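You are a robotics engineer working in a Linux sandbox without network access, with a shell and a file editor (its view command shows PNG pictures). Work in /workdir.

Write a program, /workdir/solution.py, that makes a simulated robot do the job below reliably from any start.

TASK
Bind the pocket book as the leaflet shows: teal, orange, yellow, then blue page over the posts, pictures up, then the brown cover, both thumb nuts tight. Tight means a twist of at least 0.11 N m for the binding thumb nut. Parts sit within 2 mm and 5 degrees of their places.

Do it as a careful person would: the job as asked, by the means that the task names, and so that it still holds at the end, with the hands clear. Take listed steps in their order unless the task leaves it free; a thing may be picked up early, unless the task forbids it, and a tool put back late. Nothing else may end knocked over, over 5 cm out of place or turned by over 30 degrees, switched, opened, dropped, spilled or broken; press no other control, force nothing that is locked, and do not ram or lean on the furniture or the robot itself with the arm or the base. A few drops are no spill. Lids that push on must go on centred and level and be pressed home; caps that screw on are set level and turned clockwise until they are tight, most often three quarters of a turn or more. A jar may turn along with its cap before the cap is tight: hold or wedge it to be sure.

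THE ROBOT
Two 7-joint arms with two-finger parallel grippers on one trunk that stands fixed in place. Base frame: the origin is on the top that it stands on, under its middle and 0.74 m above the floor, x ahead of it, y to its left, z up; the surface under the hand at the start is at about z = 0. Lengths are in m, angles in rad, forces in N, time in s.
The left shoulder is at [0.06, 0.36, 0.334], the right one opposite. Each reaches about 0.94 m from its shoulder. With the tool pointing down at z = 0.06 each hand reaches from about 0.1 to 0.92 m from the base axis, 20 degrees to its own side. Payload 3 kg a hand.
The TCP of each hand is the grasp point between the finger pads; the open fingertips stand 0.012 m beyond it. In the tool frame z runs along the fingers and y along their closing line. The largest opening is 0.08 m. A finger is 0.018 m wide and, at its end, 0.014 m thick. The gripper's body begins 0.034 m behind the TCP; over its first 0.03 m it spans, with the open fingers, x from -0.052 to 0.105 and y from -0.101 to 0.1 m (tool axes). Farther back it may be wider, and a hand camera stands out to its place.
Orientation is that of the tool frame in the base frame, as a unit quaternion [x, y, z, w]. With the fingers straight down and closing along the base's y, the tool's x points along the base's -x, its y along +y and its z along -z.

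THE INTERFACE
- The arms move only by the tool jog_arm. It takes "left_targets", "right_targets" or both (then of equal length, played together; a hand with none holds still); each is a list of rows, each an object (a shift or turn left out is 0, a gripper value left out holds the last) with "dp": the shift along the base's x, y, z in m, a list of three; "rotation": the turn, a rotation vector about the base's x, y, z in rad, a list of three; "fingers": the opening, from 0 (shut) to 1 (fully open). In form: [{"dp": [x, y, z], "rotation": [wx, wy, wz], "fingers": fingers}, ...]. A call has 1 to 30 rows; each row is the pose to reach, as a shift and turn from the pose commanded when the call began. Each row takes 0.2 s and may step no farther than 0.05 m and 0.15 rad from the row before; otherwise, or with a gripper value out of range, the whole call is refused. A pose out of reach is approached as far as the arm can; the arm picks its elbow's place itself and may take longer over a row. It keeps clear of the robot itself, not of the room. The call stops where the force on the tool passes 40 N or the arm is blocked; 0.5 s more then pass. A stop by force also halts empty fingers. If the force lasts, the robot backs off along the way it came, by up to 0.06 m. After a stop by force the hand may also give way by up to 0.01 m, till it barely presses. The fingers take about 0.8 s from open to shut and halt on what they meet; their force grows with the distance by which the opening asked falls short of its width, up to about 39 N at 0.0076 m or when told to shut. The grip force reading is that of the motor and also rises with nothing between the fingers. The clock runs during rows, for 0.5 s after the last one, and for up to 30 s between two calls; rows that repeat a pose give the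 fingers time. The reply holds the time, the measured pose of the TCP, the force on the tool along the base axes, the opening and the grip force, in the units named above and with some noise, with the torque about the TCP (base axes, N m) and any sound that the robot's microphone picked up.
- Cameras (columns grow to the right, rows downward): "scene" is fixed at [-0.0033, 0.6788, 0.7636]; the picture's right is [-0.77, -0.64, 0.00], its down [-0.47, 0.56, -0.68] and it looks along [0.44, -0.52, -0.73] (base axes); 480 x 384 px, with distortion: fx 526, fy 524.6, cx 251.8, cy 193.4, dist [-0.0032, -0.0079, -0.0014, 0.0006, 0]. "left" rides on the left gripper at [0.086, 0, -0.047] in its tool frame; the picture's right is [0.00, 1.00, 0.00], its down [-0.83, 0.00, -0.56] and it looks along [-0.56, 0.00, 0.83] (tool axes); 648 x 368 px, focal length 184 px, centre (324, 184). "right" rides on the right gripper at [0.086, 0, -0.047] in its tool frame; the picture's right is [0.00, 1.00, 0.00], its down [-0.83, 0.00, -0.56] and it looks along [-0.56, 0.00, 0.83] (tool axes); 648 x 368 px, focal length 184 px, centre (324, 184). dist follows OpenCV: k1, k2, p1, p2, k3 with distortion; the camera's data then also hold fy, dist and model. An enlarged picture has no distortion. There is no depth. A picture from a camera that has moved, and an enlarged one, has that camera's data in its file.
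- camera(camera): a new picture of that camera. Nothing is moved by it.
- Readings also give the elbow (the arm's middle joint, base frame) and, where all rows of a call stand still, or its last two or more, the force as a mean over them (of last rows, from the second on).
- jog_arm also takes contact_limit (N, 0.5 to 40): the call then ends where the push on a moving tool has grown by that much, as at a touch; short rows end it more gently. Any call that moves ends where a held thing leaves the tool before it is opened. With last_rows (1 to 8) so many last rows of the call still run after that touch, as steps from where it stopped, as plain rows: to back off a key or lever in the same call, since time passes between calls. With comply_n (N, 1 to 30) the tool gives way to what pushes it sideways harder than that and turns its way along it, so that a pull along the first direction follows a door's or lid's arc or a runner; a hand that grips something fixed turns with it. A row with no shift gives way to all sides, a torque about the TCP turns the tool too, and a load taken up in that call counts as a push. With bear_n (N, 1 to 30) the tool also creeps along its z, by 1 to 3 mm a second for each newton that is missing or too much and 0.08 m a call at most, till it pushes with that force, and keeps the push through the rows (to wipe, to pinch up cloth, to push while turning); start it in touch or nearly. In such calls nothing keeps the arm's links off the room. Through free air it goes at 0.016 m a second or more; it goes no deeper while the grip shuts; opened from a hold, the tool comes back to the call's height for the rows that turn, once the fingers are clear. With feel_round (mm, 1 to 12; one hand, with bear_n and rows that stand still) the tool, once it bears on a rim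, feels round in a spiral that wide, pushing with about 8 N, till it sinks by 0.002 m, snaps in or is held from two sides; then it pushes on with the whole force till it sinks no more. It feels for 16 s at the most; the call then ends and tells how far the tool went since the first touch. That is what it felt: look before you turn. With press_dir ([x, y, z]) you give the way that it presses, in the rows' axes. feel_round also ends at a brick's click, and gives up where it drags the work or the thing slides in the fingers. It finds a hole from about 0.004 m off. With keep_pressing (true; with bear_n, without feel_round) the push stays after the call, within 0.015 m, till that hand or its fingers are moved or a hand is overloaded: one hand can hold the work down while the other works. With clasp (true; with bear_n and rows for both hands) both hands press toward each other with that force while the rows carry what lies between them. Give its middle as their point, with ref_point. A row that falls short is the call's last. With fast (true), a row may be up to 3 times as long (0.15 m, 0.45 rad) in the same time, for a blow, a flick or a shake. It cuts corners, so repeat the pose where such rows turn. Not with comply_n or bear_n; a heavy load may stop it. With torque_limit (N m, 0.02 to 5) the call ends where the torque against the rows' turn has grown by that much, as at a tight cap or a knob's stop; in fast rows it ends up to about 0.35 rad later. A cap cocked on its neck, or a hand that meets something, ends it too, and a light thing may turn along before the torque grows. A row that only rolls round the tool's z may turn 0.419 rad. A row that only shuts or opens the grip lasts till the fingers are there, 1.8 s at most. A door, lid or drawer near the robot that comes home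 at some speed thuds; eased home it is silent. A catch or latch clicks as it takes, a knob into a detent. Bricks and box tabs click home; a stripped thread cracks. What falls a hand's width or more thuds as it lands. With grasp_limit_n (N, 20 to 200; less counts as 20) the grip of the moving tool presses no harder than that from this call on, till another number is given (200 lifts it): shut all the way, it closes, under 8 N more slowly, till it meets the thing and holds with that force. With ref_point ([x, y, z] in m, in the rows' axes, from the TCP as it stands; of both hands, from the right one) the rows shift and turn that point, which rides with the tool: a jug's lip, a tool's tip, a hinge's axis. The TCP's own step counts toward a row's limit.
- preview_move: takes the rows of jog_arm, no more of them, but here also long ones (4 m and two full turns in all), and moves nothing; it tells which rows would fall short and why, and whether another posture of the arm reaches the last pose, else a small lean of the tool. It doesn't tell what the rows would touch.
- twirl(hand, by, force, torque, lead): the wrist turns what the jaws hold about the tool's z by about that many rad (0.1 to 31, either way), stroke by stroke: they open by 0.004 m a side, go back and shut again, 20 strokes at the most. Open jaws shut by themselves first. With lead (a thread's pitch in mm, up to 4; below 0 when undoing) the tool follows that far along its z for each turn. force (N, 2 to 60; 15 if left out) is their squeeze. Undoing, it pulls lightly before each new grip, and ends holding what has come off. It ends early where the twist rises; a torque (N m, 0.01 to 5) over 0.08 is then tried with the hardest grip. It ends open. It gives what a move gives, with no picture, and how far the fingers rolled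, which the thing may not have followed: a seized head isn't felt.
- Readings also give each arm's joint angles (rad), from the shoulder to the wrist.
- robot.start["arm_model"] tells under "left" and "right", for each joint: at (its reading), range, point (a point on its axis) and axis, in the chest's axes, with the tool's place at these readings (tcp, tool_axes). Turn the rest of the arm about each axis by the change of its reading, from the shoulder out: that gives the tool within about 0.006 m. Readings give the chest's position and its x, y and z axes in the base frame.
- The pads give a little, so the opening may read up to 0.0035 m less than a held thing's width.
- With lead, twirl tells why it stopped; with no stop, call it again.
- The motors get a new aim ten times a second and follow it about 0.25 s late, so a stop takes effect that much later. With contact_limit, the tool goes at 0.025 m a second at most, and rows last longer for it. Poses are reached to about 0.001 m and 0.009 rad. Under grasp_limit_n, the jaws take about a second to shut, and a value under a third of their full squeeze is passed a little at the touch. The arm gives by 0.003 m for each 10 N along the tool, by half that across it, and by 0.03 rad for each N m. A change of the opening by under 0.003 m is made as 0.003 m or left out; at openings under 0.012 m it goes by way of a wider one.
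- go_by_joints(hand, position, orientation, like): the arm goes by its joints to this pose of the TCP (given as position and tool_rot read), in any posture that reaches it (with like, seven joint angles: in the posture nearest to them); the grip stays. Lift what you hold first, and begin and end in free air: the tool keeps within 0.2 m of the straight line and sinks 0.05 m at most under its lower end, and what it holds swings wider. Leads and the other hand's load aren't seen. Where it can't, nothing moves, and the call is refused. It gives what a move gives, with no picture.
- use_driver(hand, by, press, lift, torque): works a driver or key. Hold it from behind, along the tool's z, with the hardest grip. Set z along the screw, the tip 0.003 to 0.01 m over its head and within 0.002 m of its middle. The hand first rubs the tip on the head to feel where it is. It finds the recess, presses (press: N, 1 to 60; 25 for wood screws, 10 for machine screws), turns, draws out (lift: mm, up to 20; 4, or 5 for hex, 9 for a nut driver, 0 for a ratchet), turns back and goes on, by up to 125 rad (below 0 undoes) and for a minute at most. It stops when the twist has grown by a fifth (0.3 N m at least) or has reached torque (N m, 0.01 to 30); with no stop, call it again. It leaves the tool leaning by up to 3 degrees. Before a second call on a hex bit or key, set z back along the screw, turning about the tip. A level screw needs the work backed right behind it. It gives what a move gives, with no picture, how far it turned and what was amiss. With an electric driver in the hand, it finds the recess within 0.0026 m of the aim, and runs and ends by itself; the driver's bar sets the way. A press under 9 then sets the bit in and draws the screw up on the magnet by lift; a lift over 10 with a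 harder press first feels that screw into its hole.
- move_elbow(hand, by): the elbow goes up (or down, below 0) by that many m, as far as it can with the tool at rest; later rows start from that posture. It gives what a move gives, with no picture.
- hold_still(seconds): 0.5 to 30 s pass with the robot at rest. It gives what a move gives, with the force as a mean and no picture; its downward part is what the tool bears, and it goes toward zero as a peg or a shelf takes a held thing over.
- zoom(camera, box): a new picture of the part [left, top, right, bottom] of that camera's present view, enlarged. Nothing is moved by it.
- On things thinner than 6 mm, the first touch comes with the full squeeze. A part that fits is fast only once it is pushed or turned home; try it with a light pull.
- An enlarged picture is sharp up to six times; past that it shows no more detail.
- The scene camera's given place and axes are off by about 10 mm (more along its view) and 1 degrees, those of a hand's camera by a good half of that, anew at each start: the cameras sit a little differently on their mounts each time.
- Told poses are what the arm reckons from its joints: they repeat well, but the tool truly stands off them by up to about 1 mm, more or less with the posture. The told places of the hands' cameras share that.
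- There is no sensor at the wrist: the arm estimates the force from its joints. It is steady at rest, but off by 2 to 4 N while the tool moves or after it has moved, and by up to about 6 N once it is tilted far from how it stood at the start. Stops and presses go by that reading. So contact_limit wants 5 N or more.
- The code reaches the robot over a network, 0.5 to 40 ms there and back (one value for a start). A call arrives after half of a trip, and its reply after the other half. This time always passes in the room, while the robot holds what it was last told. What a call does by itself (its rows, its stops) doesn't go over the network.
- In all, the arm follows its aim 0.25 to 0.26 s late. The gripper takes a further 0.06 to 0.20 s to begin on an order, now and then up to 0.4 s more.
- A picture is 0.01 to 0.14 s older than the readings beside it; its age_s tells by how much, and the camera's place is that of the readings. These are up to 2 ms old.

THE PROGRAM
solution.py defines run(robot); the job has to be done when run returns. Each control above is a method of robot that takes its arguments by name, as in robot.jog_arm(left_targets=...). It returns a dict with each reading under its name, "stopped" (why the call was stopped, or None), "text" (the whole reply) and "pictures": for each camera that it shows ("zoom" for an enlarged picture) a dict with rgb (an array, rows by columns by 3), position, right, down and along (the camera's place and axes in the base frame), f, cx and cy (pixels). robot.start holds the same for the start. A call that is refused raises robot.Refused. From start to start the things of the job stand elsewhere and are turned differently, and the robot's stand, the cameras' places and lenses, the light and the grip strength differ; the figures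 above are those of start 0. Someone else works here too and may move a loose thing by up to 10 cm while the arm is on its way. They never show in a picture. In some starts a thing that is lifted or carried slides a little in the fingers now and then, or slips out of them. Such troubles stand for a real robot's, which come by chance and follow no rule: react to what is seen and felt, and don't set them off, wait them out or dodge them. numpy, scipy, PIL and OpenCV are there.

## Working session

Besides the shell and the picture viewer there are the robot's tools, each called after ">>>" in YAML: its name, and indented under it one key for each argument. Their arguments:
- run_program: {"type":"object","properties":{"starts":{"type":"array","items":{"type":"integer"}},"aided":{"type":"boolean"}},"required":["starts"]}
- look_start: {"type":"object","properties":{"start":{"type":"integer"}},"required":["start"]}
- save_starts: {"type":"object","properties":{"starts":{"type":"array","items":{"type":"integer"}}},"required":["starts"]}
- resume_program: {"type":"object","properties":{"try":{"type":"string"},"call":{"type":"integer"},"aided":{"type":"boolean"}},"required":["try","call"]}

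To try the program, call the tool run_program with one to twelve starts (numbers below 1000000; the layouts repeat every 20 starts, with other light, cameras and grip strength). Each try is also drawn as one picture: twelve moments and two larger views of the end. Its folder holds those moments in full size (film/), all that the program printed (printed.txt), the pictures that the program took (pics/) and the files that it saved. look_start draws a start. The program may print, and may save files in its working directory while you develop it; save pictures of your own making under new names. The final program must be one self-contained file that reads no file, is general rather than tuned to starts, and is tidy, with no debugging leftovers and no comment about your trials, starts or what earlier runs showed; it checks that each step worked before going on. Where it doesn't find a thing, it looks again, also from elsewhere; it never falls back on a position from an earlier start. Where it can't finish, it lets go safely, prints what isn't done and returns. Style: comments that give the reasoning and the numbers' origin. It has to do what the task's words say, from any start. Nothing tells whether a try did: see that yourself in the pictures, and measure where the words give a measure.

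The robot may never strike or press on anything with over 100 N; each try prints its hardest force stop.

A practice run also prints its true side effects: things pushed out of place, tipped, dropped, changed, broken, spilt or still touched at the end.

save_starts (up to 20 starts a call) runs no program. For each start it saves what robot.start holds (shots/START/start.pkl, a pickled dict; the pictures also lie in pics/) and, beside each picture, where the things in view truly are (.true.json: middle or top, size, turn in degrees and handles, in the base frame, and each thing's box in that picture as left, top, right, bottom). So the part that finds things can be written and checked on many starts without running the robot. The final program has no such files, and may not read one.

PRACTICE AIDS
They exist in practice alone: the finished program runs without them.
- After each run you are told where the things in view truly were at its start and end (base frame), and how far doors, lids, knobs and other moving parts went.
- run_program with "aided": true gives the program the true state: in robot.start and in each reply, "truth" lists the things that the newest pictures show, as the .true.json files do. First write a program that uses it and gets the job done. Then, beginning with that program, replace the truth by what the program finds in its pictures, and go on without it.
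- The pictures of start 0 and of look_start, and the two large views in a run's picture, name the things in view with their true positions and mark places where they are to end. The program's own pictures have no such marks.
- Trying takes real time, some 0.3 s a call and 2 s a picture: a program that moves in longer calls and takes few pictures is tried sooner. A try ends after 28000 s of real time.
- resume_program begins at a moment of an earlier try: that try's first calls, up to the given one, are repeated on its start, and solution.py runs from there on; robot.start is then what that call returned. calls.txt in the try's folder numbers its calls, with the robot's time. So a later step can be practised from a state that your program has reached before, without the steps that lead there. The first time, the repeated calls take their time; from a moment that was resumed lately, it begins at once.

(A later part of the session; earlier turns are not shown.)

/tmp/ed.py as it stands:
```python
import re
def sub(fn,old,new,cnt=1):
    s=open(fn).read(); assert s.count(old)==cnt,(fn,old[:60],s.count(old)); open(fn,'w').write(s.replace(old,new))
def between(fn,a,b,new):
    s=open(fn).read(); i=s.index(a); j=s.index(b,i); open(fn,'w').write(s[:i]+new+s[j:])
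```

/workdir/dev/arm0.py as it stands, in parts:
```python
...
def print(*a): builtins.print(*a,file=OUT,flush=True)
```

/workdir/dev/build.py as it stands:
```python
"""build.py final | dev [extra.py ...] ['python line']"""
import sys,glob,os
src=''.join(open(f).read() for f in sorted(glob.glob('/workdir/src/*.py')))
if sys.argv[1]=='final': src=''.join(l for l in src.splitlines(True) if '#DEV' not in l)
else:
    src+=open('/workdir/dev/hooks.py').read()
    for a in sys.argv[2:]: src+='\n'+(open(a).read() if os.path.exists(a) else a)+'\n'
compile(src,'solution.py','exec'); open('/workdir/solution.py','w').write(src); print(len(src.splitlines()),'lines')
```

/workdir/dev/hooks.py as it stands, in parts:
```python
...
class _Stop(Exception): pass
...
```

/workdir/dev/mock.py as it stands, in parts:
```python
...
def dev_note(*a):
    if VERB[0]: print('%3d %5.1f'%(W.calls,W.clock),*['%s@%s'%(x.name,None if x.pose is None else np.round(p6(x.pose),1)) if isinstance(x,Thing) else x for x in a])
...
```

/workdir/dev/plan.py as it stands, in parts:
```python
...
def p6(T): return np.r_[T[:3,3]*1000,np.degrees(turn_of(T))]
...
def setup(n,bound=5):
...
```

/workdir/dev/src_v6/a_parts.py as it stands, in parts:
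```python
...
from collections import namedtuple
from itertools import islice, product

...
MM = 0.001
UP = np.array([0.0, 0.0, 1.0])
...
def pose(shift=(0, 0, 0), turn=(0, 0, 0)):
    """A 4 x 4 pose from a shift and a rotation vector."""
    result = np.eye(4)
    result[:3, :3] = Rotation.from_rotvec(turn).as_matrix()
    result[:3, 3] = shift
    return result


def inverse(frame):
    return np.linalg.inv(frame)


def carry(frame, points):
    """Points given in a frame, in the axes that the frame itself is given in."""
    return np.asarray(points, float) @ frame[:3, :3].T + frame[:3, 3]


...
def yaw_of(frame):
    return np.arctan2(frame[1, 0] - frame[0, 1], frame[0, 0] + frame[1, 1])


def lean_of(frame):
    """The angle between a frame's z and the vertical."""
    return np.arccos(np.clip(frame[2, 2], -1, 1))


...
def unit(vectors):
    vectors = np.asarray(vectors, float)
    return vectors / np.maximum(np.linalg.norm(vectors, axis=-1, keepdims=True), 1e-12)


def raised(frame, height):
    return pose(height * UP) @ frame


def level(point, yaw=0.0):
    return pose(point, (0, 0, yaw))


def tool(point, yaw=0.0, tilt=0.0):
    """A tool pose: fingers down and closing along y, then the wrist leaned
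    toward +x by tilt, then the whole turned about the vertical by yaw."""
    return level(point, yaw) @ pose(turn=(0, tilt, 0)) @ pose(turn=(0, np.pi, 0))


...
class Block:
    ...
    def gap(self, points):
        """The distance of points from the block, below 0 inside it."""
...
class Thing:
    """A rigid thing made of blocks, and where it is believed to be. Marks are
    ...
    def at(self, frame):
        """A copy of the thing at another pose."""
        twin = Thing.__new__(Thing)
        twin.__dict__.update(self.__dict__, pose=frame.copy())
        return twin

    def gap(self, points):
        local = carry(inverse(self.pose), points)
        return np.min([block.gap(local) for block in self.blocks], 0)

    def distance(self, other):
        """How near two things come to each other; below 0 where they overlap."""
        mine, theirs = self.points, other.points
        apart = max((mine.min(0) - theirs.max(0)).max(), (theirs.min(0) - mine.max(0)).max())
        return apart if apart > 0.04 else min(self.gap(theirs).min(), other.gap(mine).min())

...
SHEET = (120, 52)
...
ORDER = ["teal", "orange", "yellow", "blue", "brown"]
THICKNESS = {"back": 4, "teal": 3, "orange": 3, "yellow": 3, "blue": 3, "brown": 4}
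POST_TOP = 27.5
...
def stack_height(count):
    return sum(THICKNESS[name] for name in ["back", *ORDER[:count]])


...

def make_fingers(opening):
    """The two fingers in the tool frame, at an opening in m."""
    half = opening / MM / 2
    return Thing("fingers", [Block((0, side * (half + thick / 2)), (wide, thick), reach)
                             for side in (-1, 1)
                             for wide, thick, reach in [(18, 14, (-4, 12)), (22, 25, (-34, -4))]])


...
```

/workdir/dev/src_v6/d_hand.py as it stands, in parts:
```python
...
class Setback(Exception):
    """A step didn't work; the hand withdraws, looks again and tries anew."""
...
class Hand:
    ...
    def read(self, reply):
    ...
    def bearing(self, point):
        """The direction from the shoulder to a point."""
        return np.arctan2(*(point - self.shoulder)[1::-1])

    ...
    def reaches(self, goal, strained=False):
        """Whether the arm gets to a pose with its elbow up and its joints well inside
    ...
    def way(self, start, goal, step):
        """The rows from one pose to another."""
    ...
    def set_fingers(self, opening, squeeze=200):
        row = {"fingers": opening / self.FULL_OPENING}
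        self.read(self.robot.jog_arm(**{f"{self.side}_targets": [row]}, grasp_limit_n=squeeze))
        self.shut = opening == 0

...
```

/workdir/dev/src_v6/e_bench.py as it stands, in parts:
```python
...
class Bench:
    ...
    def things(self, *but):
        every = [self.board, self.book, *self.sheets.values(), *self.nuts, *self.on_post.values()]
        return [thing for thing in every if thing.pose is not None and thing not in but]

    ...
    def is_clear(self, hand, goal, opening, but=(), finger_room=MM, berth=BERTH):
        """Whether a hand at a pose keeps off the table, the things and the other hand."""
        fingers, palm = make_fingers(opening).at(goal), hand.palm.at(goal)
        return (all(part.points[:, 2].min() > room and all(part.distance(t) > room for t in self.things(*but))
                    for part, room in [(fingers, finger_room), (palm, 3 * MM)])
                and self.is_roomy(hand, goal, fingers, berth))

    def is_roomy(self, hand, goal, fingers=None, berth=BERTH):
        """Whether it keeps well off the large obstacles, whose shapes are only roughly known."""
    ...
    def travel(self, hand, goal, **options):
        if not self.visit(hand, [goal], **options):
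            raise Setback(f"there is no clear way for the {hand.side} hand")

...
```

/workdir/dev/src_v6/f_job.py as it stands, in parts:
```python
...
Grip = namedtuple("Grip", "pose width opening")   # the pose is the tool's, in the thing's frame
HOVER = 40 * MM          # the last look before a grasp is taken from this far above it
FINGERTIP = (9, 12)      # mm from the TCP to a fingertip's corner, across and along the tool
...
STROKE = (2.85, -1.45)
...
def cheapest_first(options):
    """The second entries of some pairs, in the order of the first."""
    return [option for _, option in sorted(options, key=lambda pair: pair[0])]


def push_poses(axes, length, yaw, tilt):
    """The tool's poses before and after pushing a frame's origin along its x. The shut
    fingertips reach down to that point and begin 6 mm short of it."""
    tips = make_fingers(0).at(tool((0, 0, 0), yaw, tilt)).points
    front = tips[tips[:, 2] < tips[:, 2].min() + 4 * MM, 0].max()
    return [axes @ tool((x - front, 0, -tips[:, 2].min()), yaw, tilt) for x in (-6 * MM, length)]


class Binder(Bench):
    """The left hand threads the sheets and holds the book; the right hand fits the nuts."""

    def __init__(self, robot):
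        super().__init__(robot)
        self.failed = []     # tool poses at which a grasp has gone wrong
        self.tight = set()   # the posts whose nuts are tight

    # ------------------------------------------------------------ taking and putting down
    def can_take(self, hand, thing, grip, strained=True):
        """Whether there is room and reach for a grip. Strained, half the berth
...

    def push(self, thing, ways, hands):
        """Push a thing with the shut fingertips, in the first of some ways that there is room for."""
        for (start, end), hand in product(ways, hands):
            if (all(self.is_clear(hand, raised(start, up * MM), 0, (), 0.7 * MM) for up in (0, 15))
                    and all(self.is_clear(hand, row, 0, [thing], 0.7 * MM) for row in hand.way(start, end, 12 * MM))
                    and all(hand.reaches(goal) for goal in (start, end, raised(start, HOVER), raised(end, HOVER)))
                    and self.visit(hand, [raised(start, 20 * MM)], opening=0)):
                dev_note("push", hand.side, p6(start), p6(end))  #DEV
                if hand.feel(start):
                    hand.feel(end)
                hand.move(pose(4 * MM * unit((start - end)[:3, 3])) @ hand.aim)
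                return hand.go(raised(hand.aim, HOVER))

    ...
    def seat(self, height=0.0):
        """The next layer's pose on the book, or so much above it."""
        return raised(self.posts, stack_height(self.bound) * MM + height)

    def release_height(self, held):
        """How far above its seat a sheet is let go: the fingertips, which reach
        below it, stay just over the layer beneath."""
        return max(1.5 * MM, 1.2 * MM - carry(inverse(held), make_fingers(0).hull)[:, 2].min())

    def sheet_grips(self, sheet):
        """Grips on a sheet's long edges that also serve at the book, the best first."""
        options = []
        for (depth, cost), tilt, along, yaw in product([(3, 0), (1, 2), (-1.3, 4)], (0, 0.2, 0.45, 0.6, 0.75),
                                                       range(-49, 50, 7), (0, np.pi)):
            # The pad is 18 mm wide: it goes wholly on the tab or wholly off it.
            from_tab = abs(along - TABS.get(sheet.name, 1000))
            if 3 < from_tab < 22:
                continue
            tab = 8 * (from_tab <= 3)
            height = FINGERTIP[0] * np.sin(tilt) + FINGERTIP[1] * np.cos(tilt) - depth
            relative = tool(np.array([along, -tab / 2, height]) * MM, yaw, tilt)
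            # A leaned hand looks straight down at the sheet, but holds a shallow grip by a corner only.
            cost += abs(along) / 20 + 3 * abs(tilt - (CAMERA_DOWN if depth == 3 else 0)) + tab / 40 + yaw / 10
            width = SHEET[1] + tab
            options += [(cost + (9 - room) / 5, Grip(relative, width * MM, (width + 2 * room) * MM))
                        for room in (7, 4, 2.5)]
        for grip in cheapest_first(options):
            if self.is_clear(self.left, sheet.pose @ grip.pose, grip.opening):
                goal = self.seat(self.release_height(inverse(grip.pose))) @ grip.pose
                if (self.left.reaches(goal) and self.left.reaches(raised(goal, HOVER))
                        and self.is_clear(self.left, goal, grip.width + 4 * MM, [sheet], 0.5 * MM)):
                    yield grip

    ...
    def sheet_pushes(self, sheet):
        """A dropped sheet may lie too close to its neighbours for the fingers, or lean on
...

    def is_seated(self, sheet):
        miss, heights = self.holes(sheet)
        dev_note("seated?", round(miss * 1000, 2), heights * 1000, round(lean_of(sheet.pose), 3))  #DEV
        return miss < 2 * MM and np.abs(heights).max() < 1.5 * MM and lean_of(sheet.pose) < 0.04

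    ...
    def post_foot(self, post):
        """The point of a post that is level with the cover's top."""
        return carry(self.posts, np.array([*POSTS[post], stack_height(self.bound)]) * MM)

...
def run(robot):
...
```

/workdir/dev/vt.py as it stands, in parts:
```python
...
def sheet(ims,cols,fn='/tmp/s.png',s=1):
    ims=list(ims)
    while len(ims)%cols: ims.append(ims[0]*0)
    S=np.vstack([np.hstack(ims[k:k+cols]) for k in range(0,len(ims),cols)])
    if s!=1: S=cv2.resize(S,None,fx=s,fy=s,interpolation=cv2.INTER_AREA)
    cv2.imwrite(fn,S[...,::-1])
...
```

```bash
cd /workdir; cat > dev/t31.py <<'EOF'
exec(open('/workdir/dev/plan.py').read())
from collections import Counter
b,_=setup(2,0)
S,B,Bd=pickle.load(open('/tmp/p102.pkl','rb'))
b.sheets['teal'].pose=S; sheet=b.sheets['teal']
C=Counter()
for k,(start,end) in enumerate(b.sheet_pushes(sheet)):
    for hand in (b.left,b.right):
        why=None
        for up in (0,15):
            g=raised(start,up*MM); F,P=make_fingers(0).at(g),hand.palm.at(g)
            for t in b.things():
                if F.distance(t)<=.7*MM: why=why or f'start{up} fingers {t.name}'
                if P.distance(t)<=3*MM: why=why or f'start{up} palm {t.name}'
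            if not b.is_roomy(hand,g,F): why=why or 'start roomy'
        for g in hand.way(start,end,12*MM):
            F,P=make_fingers(0).at(g),hand.palm.at(g)
            for t in b.things(sheet):
                if F.distance(t)<=.7*MM: why=why or f'path fingers {t.name}'
                if P.distance(t)<=3*MM: why=why or f'path palm {t.name}'
            if not b.is_roomy(hand,g,F): why=why or 'path roomy'
        if not why and not all(hand.reaches(goal) for goal in (start, end, raised(start, HOVER), raised(end, HOVER))): why='reach'
        C[hand.side,why]+=1
for k,v in C.most_common(): print(k,v)
EOF
time python3 dev/t31.py
```

```text
('left', 'path fingers book') 94
('right', 'path fingers book') 94
('left', 'start0 fingers teal') 64
('right', 'start0 fingers teal') 64
('left', 'start0 fingers board') 40
('right', 'start0 fingers board') 40
('left', 'start0 palm teal') 2
('right', 'start0 palm teal') 2
real	0m27.588s
user	0m27.712s
sys	0m0.056s
```

```bash
which gcc cc g++ clang tcc rustc 2>/dev/null; python3 -c "import numba" 2>&1 | tail -1; nproc
```

```text
ModuleNotFoundError: No module named 'numba'
2
```

```bash
cd /workdir; cat > dev/phys.py <<'EOF'
"""small rigid-body model of one sheet among fixed blocks (and a moving finger); needs plan.py's names"""
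def _grad(thing,P):
    e=np.eye(3)*0.05*MM
    g=thing.gap((P[:,None,None,:]+np.stack([e,-e])[None]).reshape(-1,3)).reshape(-1,2,3)
    return unit(g[:,0]-g[:,1])
def _thin(P,g,n=6):
    if len(P)<=n: return np.arange(len(P))
    idx=[int(g.argmin())]; d=np.linalg.norm(P-P[idx[0]],axis=1)
    for _ in range(n-1):
        k=int((d-8*(g-g.min())).argmax()); idx.append(k); d=np.minimum(d,np.linalg.norm(P-P[k],axis=1))
    return np.array(sorted(set(idx)))
def _single(things):
    out=[]
    for t in things:
        for b in t.blocks:
            o=Thing(t.name,[b]).at(t.pose); o.W=o.points; o.lo,o.hi=o.W.min(0)-3*MM,o.W.max(0)+3*MM; out.append(o)
    return out
def simulate(sheet,things,v=(0,0,0),w=(0,0,0),finger=None,mu=.5,T=.6,dt=.002):
    """finger=(start,end): moved at 0.06 m/s. Returns the deepest squeeze (jam) in m"""
    obs=_single(things); com=np.array([0,0,THICKNESS[sheet.name]*MM/2])
    I=np.array([52**2,120**2,52**2+120**2])*MM**2/12
    u=np.r_[v,w].astype(float); jam=0; steps=int(T/dt); n0=0
    if finger is not None:
        d=(finger[1]-finger[0])[:3,3]; n0=int(np.linalg.norm(d)/.08/dt)+1; fv=d/(n0*dt); F0=_single([make_fingers(0).at(finger[0])])
    calm=0
    for k in range(n0+steps):
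        c=carry(sheet.pose,com); R=sheet.pose[:3,:3]; S=sheet.points; lo,hi=S.min(0),S.max(0)
        u[2]-=9.81*dt
        reach=.6*MM+dt*(np.linalg.norm(u[:3])+.065*np.linalg.norm(u[3:])); C=[]
        near=[(o,np.zeros(3)) for o in obs]
        if k<n0:
            for o in F0: o.pose=pose(fv*dt)@o.pose; o.W=o.W+fv*dt; o.lo=o.lo+fv*dt; o.hi=o.hi+fv*dt; near.append((o,fv))
        m=S[:,2]<reach
        if m.any(): i=_thin(S[m],S[m,2]); C.append((S[m][i],np.tile(UP,(len(i),1)),S[m,2][i],np.zeros((len(i),3))))
        for o,ov in near:
            if (o.lo>hi).any() or (o.hi<lo).any(): continue
            P=S[((S>o.lo)&(S<o.hi)).all(1)]
            if len(P):
                g=o.gap(P); m=g<reach
                if m.any(): i=_thin(P[m],g[m]); Q=P[m][i]; C.append((Q,_grad(o,Q),g[m][i],np.tile(ov,(len(i),1))))
            P=o.W[((o.W>lo-3*MM)&(o.W<hi+3*MM)).all(1)]
            if len(P):
                g=sheet.gap(P); m=g<reach
                if m.any(): i=_thin(P[m],g[m]); Q=P[m][i]; C.append((Q,-_grad(sheet,Q),g[m][i],np.tile(ov,(len(i),1))))
        Mi=np.eye(6); Mi[3:,3:]=R@np.diag(1/I)@R.T
        if C:
            P,N,G,V=[np.concatenate(x) for x in zip(*C)]; jam=max(jam,-G.min()) if k<n0 else jam
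            t1=unit(np.cross(N,[.3,.5,.81])); D=np.stack([N,t1,np.cross(N,t1)],1)
            J=np.concatenate([D,np.cross((P-c)[:,None],D)],2).reshape(-1,6)
            b=J@u-np.einsum('nij,nj->ni',D,V).ravel(); b[::3]+=np.where(G>0,G/dt,np.maximum(.2*G/dt,-.03))
            L=np.linalg.eigvals(Mi@J.T@J).real.max()+.02; MJ=Mi@J.T
            x=np.zeros(len(b)); y=x.copy(); th=1
            for it in range(70):
                z=(y-(J@(MJ@y)+.02*y+b)/L).reshape(-1,3); tn=np.hypot(z[:,1],z[:,2])+1e-12
                nn=np.where(tn<=mu*z[:,0],z[:,0],np.maximum((z[:,0]+mu*tn)/(1+mu*mu),0))
                z[:,1:]*=np.minimum(1,mu*nn/tn)[:,None]; z[:,0]=nn; z=z.ravel()
                t2=(1+np.sqrt(1+4*th*th))/2; y=z+(th-1)/t2*(z-x); x,th=z,t2
            u+=MJ@x
        sheet.pose=pose(c+u[:3]*dt,u[3:]*dt)@pose(-c)@sheet.pose
        calm=calm+1 if k>=n0 and np.linalg.norm(u[:3])<.004 and np.linalg.norm(u[3:])<.12 else 0
        if calm>12: break
    return jam
YS=dict(orange=-.186,blue=-.102,brown=.102,teal=.186,yellow=.270)
def drop_case(seed):
    rng=np.random.default_rng(seed); n=int(rng.integers(20)); k=int(rng.integers(5)); b,_=setup(n,k); name=ORDER[k]; s=b.sheets[name]
    y0=YS[name]; r=rng.random()
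    y=y0*rng.random() if r<.55 else np.sign(y0)*.068*rng.random() if r<.85 else rng.normal(0,.001) if r<.93 else np.sign(y0)*.068
    s.pose=b.home@pose((rng.normal(0,.002),y,.0385),(rng.normal(0,.02),rng.normal(0,.08),rng.normal(0,.02)))
    s.pose=raised(s.pose,max(0,1.5*MM-min(s.distance(t) for t in b.things(s))))
    mu=rng.uniform(.35,.9)
    simulate(s,b.things(s),(0,-np.sign(y0)*.15*rng.random()*(r<.85),0),rng.normal(0,1,3),mu=mu,T=1.0)
    return n,k,y,mu,s.pose
EOF
cat > dev/t32.py <<'EOF'
import os; os.environ['OMP_NUM_THREADS']='1'; os.environ['OPENBLAS_NUM_THREADS']='1'
exec(open('/workdir/dev/plan.py').read()); exec(open('/workdir/dev/phys.py').read())
out={}
for seed in range(int(sys.argv[1]),int(sys.argv[2])):
    t=time.time(); c=drop_case(seed); out[seed]=c; b,_=setup(c[0],c[1])
    print(seed,'L%d'%c[0],ORDER[c[1]],'y %d mu %.2f'%(c[2]*1000,c[3]),np.round(p6(inverse(b.home)@c[4])),'%.1fs'%(time.time()-t),flush=True)
pickle.dump(out,open('/tmp/drops_%s.pkl'%sys.argv[1],'wb'))
EOF
timeout 120 python3 dev/t32.py 0 12
```

```text
0 L17 blue y -4 mu 0.75 [ 0. -0. 22. 20. -0.  2.] 0.3s
1 L9 yellow y 68 mu 0.81 [ 0. 68.  1.  4. -0.  1.] 0.3s
2 L16 orange y -151 mu 0.38 [  -6. -148.    0.    3.   -0.   -3.] 0.3s
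3 L16 teal y 149 mu 0.44 [ -1. 141.  -2. -16.  -1.  -4.] 0.3s
4 L14 brown y 99 mu 0.45 [ 1. 88. -2.  0. -0.  7.] 0.4s
5 L13 brown y 35 mu 0.37 [  5.  45.   4. -33.   0.  -0.] 0.6s
6 L8 yellow y 99 mu 0.42 [-1. 99.  2.  0. -0. -4.] 0.2s
7 L18 blue y 0 mu 0.80 [-2.  0. 22. 20. -0.  2.] 0.3s
8 L14 orange y -68 mu 0.59 [ -3. -68.   1.  -3.   0.   3.] 0.2s
9 L8 brown y 61 mu 0.86 [ 3. 61. -1. -1.  0.  7.] 0.3s
10 L15 brown y 84 mu 0.81 [ 1. 78. -4. 12.  0. -4.] 0.3s
11 L2 teal y 111 mu 0.42 [ -2. 100.   2.   0.  -0.   1.] 0.3s
```

```bash
cd /workdir; (python3 dev/t32.py 0 100 > /tmp/d0.txt & python3 dev/t32.py 100 200 > /tmp/d1.txt; wait); cat > dev/t33.py <<'EOF'
"""policy check on simulated drops: t33.py part nparts | t33.py seeds a,b,c"""
import os; os.environ['OMP_NUM_THREADS']='1'; os.environ['OPENBLAS_NUM_THREADS']='1'
exec(open('/workdir/dev/plan.py').read()); exec(open('/workdir/dev/phys.py').read())
D={}
for f in glob.glob('/tmp/drops_*.pkl'): D.update(pickle.load(open(f,'rb')))
D[999]=(2,0,.034,.6,None)
class Done(Exception): pass
def case(seed):
    n,k,y,mu,P=D[seed]; b,_=setup(n,k); s=b.sheets[ORDER[k]]
    s.pose=P if P is not None else b.home@pose((0,.034,.009),np.radians([-47,0,0]))
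    log=[]; t0=time.time()
    def show(): return str(np.round(p6(inverse(b.home)@s.pose)).astype(int).tolist())
    plan=[]
    def visit(hand,goals,**k): plan.append(hand); return True
    b.visit=visit
    for h in (b.left,b.right):
        def feel(goal,**k):
            plan.append(goal)
            if len(plan)==3: raise Done
            return True
        h.feel=feel
    res='TOO MANY'
    for it in range(7):
        log.append(show())
        if b.is_seated(s): res='seated'; break
        if lean_of(s.pose)>np.pi/2: res='FACEDOWN'; break
        g=next((g for st in (False,True) for g in b.sheet_grips(s) if b.can_take(b.left,s,g,st)),None)
        if g: res='grip'; log.append('g'+str(np.round(p6(g.pose))[:3].tolist())); break
        plan.clear()
        try: b.push(s,b.sheet_pushes(s),(b.left,b.right)); res='NOPUSH'; break
        except Done: pass
        jam=simulate(s,b.things(s),finger=plan[1:],mu=mu)
        log.append('%s%s%s'%(plan[0].side[0],np.round((plan[2]-plan[1])[:2,3]*1000).astype(int).tolist(),' JAM' if jam>.7*MM else ''))
    print(seed,res,it,'L%d'%n,ORDER[k],'%.0fs'%(time.time()-t0),' '.join(log),flush=True)
S=[int(x) for x in sys.argv[2].split(',')] if sys.argv[1]=='seeds' else sorted(D)[int(sys.argv[1])::int(sys.argv[2])]
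for seed in S: case(seed)
EOF
(timeout 400 python3 dev/t33.py 0 2 > /tmp/e0.txt & timeout 400 python3 dev/t33.py 1 2 > /tmp/e1.txt; wait); cat /tmp/e0.txt /tmp/e1.txt | awk '{print $2,$3}' | sort | uniq -c; grep -h "NOPUSH\|TOO\|FACE\|JAM" /tmp/e0.txt /tmp/e1.txt | cut -c1-260
```

```text
      1 NOPUSH 0
     26 grip 0
     14 grip 1
     10 grip 2
      1 grip 6
25 grip 6 L10 teal 93s [-5, 39, 8, -45, -1, 2] r[48, 2] [37, 46, -2, -16, 1, 4] l[-31, -2] JAM [12, 45, -2, -16, 1, 4] l[-48, -3] JAM [-31, 39, 0, -17, 1, 8] r[48, 6] [12, 45, -1, -15, 1, 8] r[48, 7] JAM [54, 52, -2, -14, 1, 8] r[31, 4] JAM [82, 41, -3, -5, 14
39 NOPUSH 0 L19 yellow 13s [-2, 34, 9, -48, 0, 0]
```

```bash
cd /workdir; cat /tmp/e0.txt /tmp/e1.txt | sort -n | grep -v "grip 0" | cut -c1-330; echo; cat /tmp/d0.txt /tmp/d1.txt | sed 's/\[/ /; s/\]/ /' | awk '{l=$11<0?-$11:$11; b=int(l/10)*10; c[b]++} END{for(k in c) print k,c[k]}' | sort -n
```

```text
1 grip 1 L9 yellow 17s [0, 68, 1, 4, 0, 1] r[48, 1] [43, 69, 1, 4, 0, 1] g[42.0, 0.0, 12.0]
3 grip 2 L16 teal 32s [-1, 141, -2, -16, -1, -4] r[48, -3] [43, 143, -3, -17, 0, 0] r[48, 0] [86, 143, -5, -6, 11, -2] g[-42.0, -4.0, 12.0]
5 grip 2 L13 brown 29s [5, 45, 4, -33, 0, 0] r[48, 0] [46, 59, -4, -11, 1, 6] r[48, 5] [89, 64, -6, -4, 11, 5] g[-14.0, 0.0, 13.0]
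8 grip 1 L14 orange 12s [-3, -68, 1, -3, 0, 3] l[48, 2] [40, -66, 0, -3, 0, 3] g[49.0, 0.0, 12.0]
9 grip 1 L8 brown 23s [3, 61, -1, -1, 0, 7] r[48, 6] [45, 66, -2, -5, 6, 7] g[28.0, 0.0, 15.0]
10 grip 2 L15 brown 42s [1, 78, -4, 12, 0, -4] r[48, -3] [43, 75, -4, 13, 0, -5] r[48, -4] [86, 71, -10, 0, 0, -5] g[28.0, 0.0, 12.0]
12 grip 1 L12 orange 17s [0, -68, 1, -3, 0, -1] l[48, -1] [42, -69, 1, -3, 0, -1] g[42.0, 0.0, 12.0]
14 grip 1 L3 brown 26s [-10, 66, -1, -1, 0, -4] r[48, -4] [33, 63, -1, -1, 0, -4] g[49.0, 0.0, 13.0]
16 grip 2 L10 yellow 20s [2, 24, 19, -52, 0, 0] r[48, 0] [41, 36, 11, -43, 0, 10] l[47, 8] [79, 50, 6, -15, 18, 12] g[-42.0, 0.0, 12.0]
17 grip 2 L14 brown 34s [-1, 57, -4, -12, 0, 3] r[48, 2] [41, 59, -4, -11, 0, 3] r[48, 2] [84, 61, -5, -11, 0, 3] g[35.0, 0.0, 12.0]
21 grip 1 L6 blue 17s [2, -48, 5, 29, -3, -2] l[48, -2] [47, -61, 4, 16, 4, -6] g[0.0, 0.0, 13.0]
25 grip 6 L10 teal 93s [-5, 39, 8, -45, -1, 2] r[48, 2] [37, 46, -2, -16, 1, 4] l[-31, -2] JAM [12, 45, -2, -16, 1, 4] l[-48, -3] JAM [-31, 39, 0, -17, 1, 8] r[48, 6] [12, 45, -1, -15, 1, 8] r[48, 7] JAM [54, 52, -2, -14, 1, 8] r[31, 4] JAM [82, 41, -3, -5, 14, -7] g[-7.0, 0.0, 13.0]
26 grip 1 L17 yellow 26s [3, 8, 25, 26, -1, 3] r[48, 2] [51, -11, 17, 13, 19, -12] g[-28.0, 0.0, 12.0]
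31 grip 2 L10 brown 33s [-3, 57, 3, -28, -2, 10] r[47, 8] [24, 61, -4, -10, 1, 6] r[48, 5] [67, 65, -5, -10, 1, 6] g[49.0, 0.0, 15.0]
32 grip 2 L17 teal 19s [2, 20, 23, -66, 0, 0] r[48, 0] [43, 33, 10, -49, 0, 0] l[48, 0] [79, 54, 5, -19, 14, 14] g[-42.0, -4.0, 14.0]
33 grip 1 L17 yellow 15s [0, 59, 6, -8, 0, -3] r[48, -3] [43, 57, 6, -8, 0, -3] g[42.0, 0.0, 12.0]
35 grip 1 L2 orange 15s [2, -162, -4, -11, -1, -6] l[48, -4] [44, -166, -4, -1, 6, -7] g[21.0, 0.0, 11.0]
36 grip 1 L7 teal 20s [-1, 163, -4, 11, 0, 0] r[48, 0] [42, 163, -4, 5, 4, 0] g[28.0, 0.0, 13.0]
39 NOPUSH 0 L19 yellow 13s [-2, 34, 9, -48, 0, 0]
40 grip 2 L11 blue 31s [2, -58, 2, 23, -2, 2] l[48, 1] [45, -60, -4, 10, 0, -1] l[48, -1] [87, -62, -5, 5, 11, 0] g[-7.0, 0.0, 13.0]
42 grip 1 L1 blue 17s [2, -86, -2, -15, 1, 4] l[48, 3] [44, -78, -4, 0, 6, 8] g[-42.0, 0.0, 15.0]
44 grip 1 L13 teal 12s [2, 67, 1, 4, 0, 1] r[48, 1] [44, 68, 1, 4, 0, 1] g[42.0, 0.0, 12.0]
46 grip 2 L10 brown 38s [3, 24, 20, -53, 0, 0] r[48, 0] [43, 36, 11, -43, 1, 10] l[47, 8] [81, 50, 5, -17, 16, 13] g[-14.0, 0.0, 11.0]
50 grip 1 L15 blue 12s [-2, -37, 10, 40, -3, 1] l[48, 0] [35, -55, 6, 20, 2, -14] g[-35.0, 0.0, 12.0]
52 grip 2 L19 blue 27s [-1, -57, 3, 24, -3, -4] l[48, -4] [41, -61, -4, 9, 0, -2] l[48, -2] [84, -63, -5, 11, 0, -2] g[42.0, -4.0, 11.0]
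62 grip 1 L8 blue 18s [0, -45, 6, 31, -2, 2] r[48, 1] [45, -51, 5, 23, 2, -3] g[-35.0, 0.0, 16.0]

0 81
10 44
20 36
30 10
40 21
50 5
60 2
170 1
```

```bash
cd /workdir
cat > /tmp/e1.py <<'EOF'
import sys; sys.path.insert(0,'/tmp')
from ed import sub,between
F='/workdir/src/f_job.py'
between(F,'def push_poses(','class Binder(','''def push_poses(axes, length, yaw, tilt):
    """The tool's poses before and after pushing a frame's origin along its level x. The shut
    fingertips reach down its z to that point and begin 6 mm short of it."""
    stance = inverse(axes) @ tool(axes[:3, 3], np.arctan2(axes[1, 0], axes[0, 0]) + yaw, tilt)
    tips = carry(stance, SHUT_FINGERS.hull)
    tips = tips[tips[:, 2] < tips[:, 2].min() + 4 * MM]
    front = np.array([tips[:, 0].max(), tips[:, 1].mean(), tips[:, 2].min()])
    return [axes @ pose((x, 0, 0) - front) @ stance for x in (-6 * MM, length)]


''')
sub(F,'''HOVER = 40 * MM  ''','''SHUT_FINGERS = make_fingers(0)
HOVER = 40 * MM  ''')
sub(F,"carry(inverse(held), make_fingers(0).hull)","carry(inverse(held), SHUT_FINGERS.hull)")
between(F,'    def push(self, thing, ways, hands):','                dev_note("push"','''    def push(self, thing, ways, hands):
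        """Push a thing with the shut fingertips, in the first of some ways that there is room for."""
        def has_room(start, end, hand=hands[0]):
            return (all(self.is_clear(hand, raised(start, up * MM), 0, (), 0.7 * MM) for up in (0, 15))
                    and all(self.is_clear(hand, row, 0, [thing], 0.7 * MM) for row in hand.way(start, end, 12 * MM)))

        for start, end, hand in ((*way, hand) for way in ways if has_room(*way) for hand in hands):
            if (all(hand.reaches(goal) for goal in (start, end, raised(start, HOVER), raised(end, HOVER)))
                    and self.visit(hand, [raised(start, 20 * MM)], opening=0)):
''')
between(F,'''        options = []
        stances = [(0, 0), (0, 0.3)''','    def is_seated(','''        # With the fingers closing along the way, they are narrow enough to pass beside the posts.
        stances = [(0, 0), (0, 0.3), (0, 0.55), (np.pi, 0), (np.pi, -0.3),
                   *product((np.pi / 2, -np.pi / 2), (0, 0.3, -0.3))]
        options, obstacles = [], [thing for thing in [*self.things(sheet), self.leaflet] if thing]
        for sense, length in product((1, -1), (42 * MM, 25 * MM)):
            heading = np.arctan2(*(sense * sheet.pose[1::-1, 0]))
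            shift = level((0, 0, 0), heading)[:3, 0] * length
            blocked = any(sheet.at(pose(shift * share + 2 * MM * UP) @ sheet.pose).distance(thing) < -0.5 * MM
                          for share in (0.5, 1) for thing in obstacles)
            # Best is about 0.085 m out of the row, on the side away from the robot.
            out = (sheet.place + shift - self.board.place)[0]
            worth = abs(abs(out) - 0.085) / 0.01 + 2 * (out < 0) + 6 * blocked
            if self.leaflet and sheet.at(pose(shift) @ sheet.pose).distance(self.leaflet) < 10 * MM:
                continue
            for across, (yaw, tilt), depth in product((0, 8, -8, 16, -16, 22, -22), stances, (4, 1.5)):
                end = carry(sheet.pose, np.array([-sense * SHEET[0] / 2, across, THICKNESS[sheet.name]]) * MM)
                axes = level(end, heading) @ pose(turn=(sense * np.arcsin(sheet.pose[2, 1]), 0, 0))
                cost = worth + abs(across) / 10 + abs(tilt) + abs(np.sin(yaw)) / 2 + (4 - depth) / 2
                options.append((cost, push_poses(axes @ pose((0, 0, -depth * MM)), length, yaw, tilt)))
        return cheapest_first(options)

''')
EOF
python3 /tmp/e1.py; cat > /tmp/prof.py <<'EOF'
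import sys,cProfile,pstats
sys.argv=['t33','seeds','999,25']
src=open('/workdir/dev/t33.py').read()
cProfile.run(src,'/tmp/p.out'); pstats.Stats('/tmp/p.out').sort_stats('cumtime').print_stats(22)
EOF
python3 /tmp/prof.py | cut -c1-250 | grep -v "^$"
```

```text
999 grip 2 L2 teal 28s [0, 34, 9, -47, 0, 0] r[48, 1] JAM [41, 44, -1, -15, 1, 8] l[31, 5] JAM [68, 43, -1, -16, 0, -9] g[42.0, 0.0, 11.0]
25 grip 2 L10 teal 29s [-5, 39, 8, -45, -1, 2] r[48, 2] [27, 43, -1, -17, 1, 4] r[48, 3] JAM [70, 38, 0, -17, -1, -10] g[35.0, 0.0, 12.0]
Mon Dec 28 03:01:10 2026    /tmp/p.out
         35893134 function calls (35872382 primitive calls) in 58.333 seconds
   Ordered by: cumulative time
   List reduced from 2299 to 22 due to restriction <22>
   ncalls  tottime  percall  cumtime  percall filename:lineno(function)
    402/1    0.008    0.000   58.355   58.355 {built-in method builtins.exec}
        2    0.003    0.001   57.787   28.893 <string>:8(case)
     8347    0.060    0.000   46.744    0.006 src:865(is_clear)
    87/86    0.000    0.000   46.644    0.542 {built-in method builtins.next}
        8    0.002    0.000   46.643    5.830 <string>:27(<genexpr>)
       12    0.117    0.010   46.432    3.869 src:1372(sheet_grips)
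     8356    0.095    0.000   33.834    0.004 src:283(make_fingers)
     8508    2.223    0.000   33.810    0.004 src:146(__init__)
    33746    9.166    0.000   20.606    0.001 src:118(rim)
   259523    6.196    0.000   19.481    0.000 src:96(gap)
    37838    0.235    0.000   15.169    0.000 src:177(gap)
22315/17930    0.021    0.000   12.999    0.001 {built-in method builtins.all}
    16760    0.059    0.000   12.701    0.001 src:868(<genexpr>)
     5605    0.050    0.000   12.610    0.002 src:181(distance)
        4    3.704    0.926    9.819    2.455 <string>:18(simulate)
  1453428    9.556    0.000    9.556    0.000 {method 'reduce' of 'numpy.ufunc' objects}
   581220    0.343    0.000    5.991    0.000 {method 'max' of 'numpy.ndarray' objects}
```

```bash
cd /workdir; cat > /tmp/e2.py <<'EOF'
import sys; sys.path.insert(0,'/tmp')
from ed import sub,between
F='/workdir/src/f_job.py'; A='/workdir/src/a_parts.py'
sub(F,'SHUT_FINGERS = make_fingers(0)\n','')
sub(F,'SHUT_FINGERS.hull','make_fingers(0).hull',2)
sub(A,'def make_fingers(opening):','@lru_cache\ndef make_fingers(opening):')
sub(A,'from itertools import','from functools import lru_cache\nfrom itertools import')
EOF
python3 /tmp/e2.py; grep -n "make_fingers" src/*.py | cut -c1-150
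(timeout 420 python3 dev/t33.py 0 2 > /tmp/e0.txt & timeout 420 python3 dev/t33.py 1 2 > /tmp/e1.txt; wait); cat /tmp/e0.txt /tmp/e1.txt | awk '{print $2,$3}' | sort | uniq -c; grep -h "NOPUSH\|TOO\|FACE\|JAM\|grip [3-9]" /tmp/e0.txt /tmp/e1.txt | cut -c1-300
```

```text
src/a_parts.py:285:def make_fingers(opening):
src/d_hand.py:45:        self.fingers = make_fingers(self.opening).at(np.eye(4))
src/e_bench.py:53:        fingers, palm = make_fingers(opening).at(goal), hand.palm.at(goal)
src/f_job.py:39:    tips = carry(stance, make_fingers(0).hull)
src/f_job.py:94:        if thing.name != "nut" and carry(grip.pose, make_fingers(grip.width).hull)[:, 2].min() > 0:
src/f_job.py:190:        return max(1.5 * MM, 1.2 * MM - carry(inverse(held), make_fingers(0).hull)[:, 2].min())
      1 FACEDOWN 0
      1 TOO MANY
     52 grip 0
     25 grip 1
     15 grip 2
      4 grip 3
      1 grip 4
16 grip 3 L10 yellow 24s [2, 24, 19, -52, 0, 0] l[48, 0] [43, 35, 11, -44, 0, 10] r[47, 8] [84, 45, 5, -24, 13, 10] l[31, 4] [95, 46, -2, -11, 12, 9] g[-14.0, 0.0, 11.0]
40 grip 3 L11 blue 18s [2, -58, 2, 23, -2, 2] l[48, 1] [6, -60, -4, 10, 0, 1] l[48, 0] [48, -60, -4, 10, 0, 1] l[48, 0] [91, -60, -6, 6, 10, 1] g[-14.0, 0.0, 13.0]
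68 grip 4 L9 yellow 14s [1, 41, 8, -44, 2, -6] r[48, -5] [6, 43, 2, -27, 0, 0] r[48, 0] JAM [48, 45, 1, -25, 0, 1] r[48, 1] [91, 45, -2, -15, 11, -1] l[31, -1] [117, 44, -4, -5, 12, -2] g[-14.0, 0.0, 11.0]
102 TOO MANY 6 L8 teal 52s [-6, 48, -2, -16, 0, -4] r[-48, 3] [-48, 51, -3, -14, -1, -4] r[-48, 3] [-91, 55, -4, -11, -4, -5] r[31, -2] [-65, 54, -3, -12, -2, -4] r[-31, 2] [-91, 56, -5, -11, -3, -4] r[31, -2] [-65, 55, -4, -13, 0, -3] r[-31, 2] [-91, 57, -5, -10, -3, -3] r[31, -2]
25 grip 2 L10 teal 9s [-5, 39, 8, -45, -1, 2] r[48, 2] [27, 43, -1, -17, 1, 4] r[48, 3] JAM [70, 38, 0, -17, -1, -10] g[35.0, 0.0, 12.0]
31 grip 3 L10 brown 24s [-3, 57, 3, -28, -2, 10] r[47, 8] [4, 58, -4, -11, 1, 6] r[48, 5] [48, 63, -5, -10, 1, 6] r[48, 5] [90, 68, -6, -4, 11, 6] g[-14.0, 0.0, 13.0]
39 grip 3 L19 yellow 16s [-2, 34, 9, -48, 0, 0] r[48, 0] [39, 44, 2, -23, 1, 6] r[48, 4] [81, 52, -1, -10, 14, 8] l[31, 4] [98, 55, -3, -8, 12, 8] g[-14.0, 0.0, 11.0]
51 FACEDOWN 0 L7 brown 0s [4, 66, 3, 179, -1, 0]
71 grip 2 L19 orange 11s [-1, -134, 1, 17, -1, 0] l[48, 0] JAM [38, -159, -2, 13, -1, -26] l[43, -21] JAM [51, -187, -3, 12, -5, -58] g[-49.0, 0.0, 16.0]
```

```bash
cd /workdir; cat > /tmp/e3.py <<'EOF'
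import sys; sys.path.insert(0,'/tmp')
from ed import sub,between
F='/workdir/src/f_job.py'
between(F,'            # Best is about 0.085 m out of the row','            if self.leaflet and sheet.at','''            # Best is about 0.085 m out of the row, on the far side: the near one is too close to the shoulder.
            worth = abs((sheet.place + shift - self.board.place)[0] - 0.085) / 0.01 + 3 * blocked
''')
EOF
python3 /tmp/e3.py; python3 - <<'EOF'
exec(open('/workdir/dev/plan.py').read())
for n in range(20):
    b,_=setup(n,0); print(n,np.round(b.home[:2,3],3),round(np.degrees(yaw_of(b.home)),1),end=' | ')
EOF
echo; (timeout 100 python3 dev/t33.py seeds 102,999,25,39 > /tmp/e0.txt & timeout 100 python3 dev/t33.py seeds 71,68,16,32 > /tmp/e1.txt; wait); cut -c1-330 /tmp/e0.txt /tmp/e1.txt
```

```text
0 [0.32 0.12] 0.0 | 1 [0.32 0.17] 0.0 | 2 [0.32 0.13] 1.0 | 3 [0.32 0.12] 0.0 | 4 [0.27 0.07] 0.0 | 5 [0.32 0.11] 1.0 | 6 [0.27 0.03] 0.0 | 7 [0.32 0.23] 0.0 | 8 [0.27 0.17] 0.0 | 9 [0.32 0.12] 0.0 | 10 [0.32 0.12] 0.0 | 11 [0.32 0.12] 0.0 | 12 [0.27 0.07] 0.0 | 13 [0.32 0.12] 0.0 | 14 [0.32 0.17] 0.0 | 15 [0.32 0.07] 0.0 | 16 [0.32 0.03] 0.0 | 17 [0.27 0.17] 0.0 | 18 [0.32 0.17] 0.0 | 19 [0.32 0.12] 0.0 | 
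102 grip 2 L8 teal 15s [-6, 48, -2, -16, 0, -4] r[48, -3] [37, 52, -3, -15, 0, -1] r[48, -1] [80, 51, -3, -13, 3, -2] g[35.0, 0.0, 11.0]
999 grip 2 L2 teal 9s [0, 34, 9, -47, 0, 0] r[48, 1] JAM [41, 44, -1, -15, 1, 8] l[31, 5] JAM [68, 43, -1, -16, 0, -9] g[42.0, 0.0, 11.0]
25 grip 2 L10 teal 7s [-5, 39, 8, -45, -1, 2] r[48, 2] [27, 43, -1, -17, 1, 4] r[48, 3] JAM [70, 38, 0, -17, -1, -10] g[35.0, 0.0, 12.0]
39 grip 3 L19 yellow 15s [-2, 34, 9, -48, 0, 0] r[48, 0] [39, 44, 2, -23, 1, 6] r[48, 4] [81, 52, -1, -10, 14, 8] l[31, 4] [98, 55, -3, -8, 12, 8] g[-14.0, 0.0, 11.0]
71 grip 2 L19 orange 11s [-1, -134, 1, 17, -1, 0] l[48, 0] JAM [38, -159, -2, 13, -1, -26] l[43, -21] JAM [51, -187, -3, 12, -5, -58] g[-49.0, 0.0, 16.0]
68 grip 4 L9 yellow 15s [1, 41, 8, -44, 2, -6] r[48, -5] [6, 43, 2, -27, 0, 0] r[48, 0] JAM [48, 45, 1, -25, 0, 1] r[48, 1] [91, 45, -2, -15, 11, -1] l[31, -1] [117, 44, -4, -5, 12, -2] g[-14.0, 0.0, 11.0]
16 grip 3 L10 yellow 19s [2, 24, 19, -52, 0, 0] l[48, 0] [43, 35, 11, -44, 0, 10] r[47, 8] [84, 45, 5, -24, 13, 10] l[31, 4] [95, 46, -2, -11, 12, 9] g[-14.0, 0.0, 11.0]
32 grip 2 L17 teal 6s [2, 20, 23, -66, 0, 0] r[48, 0] [44, 32, 13, -46, 1, 11] r[47, 8] [86, 40, 6, -5, 23, 5] g[0.0, 0.0, 11.0]
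```

```bash
cd /workdir; cat > dev/x10.py <<'EOF'
DEV_REL=False
_PLAN={13:(dict(teal=(0,34),blue=(0,-40)),(4,2)),17:(dict(teal=(-4,52),orange=(0,-45)),(0,13)),23:(dict(teal=(0,145),yellow=(0,24)),(-8,-44)),3:(dict(orange=(3,-4),brown=(0,50)),(7,-3))}
def _plan(job): return _PLAN[min(_PLAN,key=lambda k:abs(k/100-job.home[1,3]))]
_thread,_offer=Binder.thread,Binder.offer_nut
_did=set()
def _t(self,sheet):
    xy=_plan(self)[0].get(sheet.name)
    if xy and sheet.name not in _did:
        _did.add(sheet.name); h=self.left
        self.travel(h,self.seat((POST_TOP-stack_height(self.bound)+11)*MM)@pose((xy[0]*MM,xy[1]*MM,0))@inverse(h.grip),step=.03)
        h.load=None; h.set_fingers(.07); raise Setback('TEST drop '+sheet.name)
    return _thread(self,sheet)
def _o(self,nut,post):
    if 'nut' not in _did:
        _did.add('nut'); h=self.right; xy=_plan(self)[1]
        T=tool((0,0,0),h.bearing(self.post_foot(post))+STROKE[0]); T[:3,3]=self.post_foot(post)+(xy[0]*MM,xy[1]*MM,21*MM)-(T@h.grip)[:3,3]
        self.travel(h,T,step=.03); h.load=None; h.set_fingers(.06); raise Setback('TEST drop nut')
    return _offer(self,nut,post)
def _r(self,post): dev_note('ON POST',self.on_post[post]); raise _Stop()
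Binder.thread,Binder.offer_nut,Binder.run_down=_t,_o,_r
EOF
python3 dev/build.py dev dev/x10.py; (nohup sh -c 'nice -n 19 timeout 2400 python3 dev/t33.py 0 1 > /tmp/eall.txt' >/dev/null 2>&1 &)
```

```text
2018 lines
```

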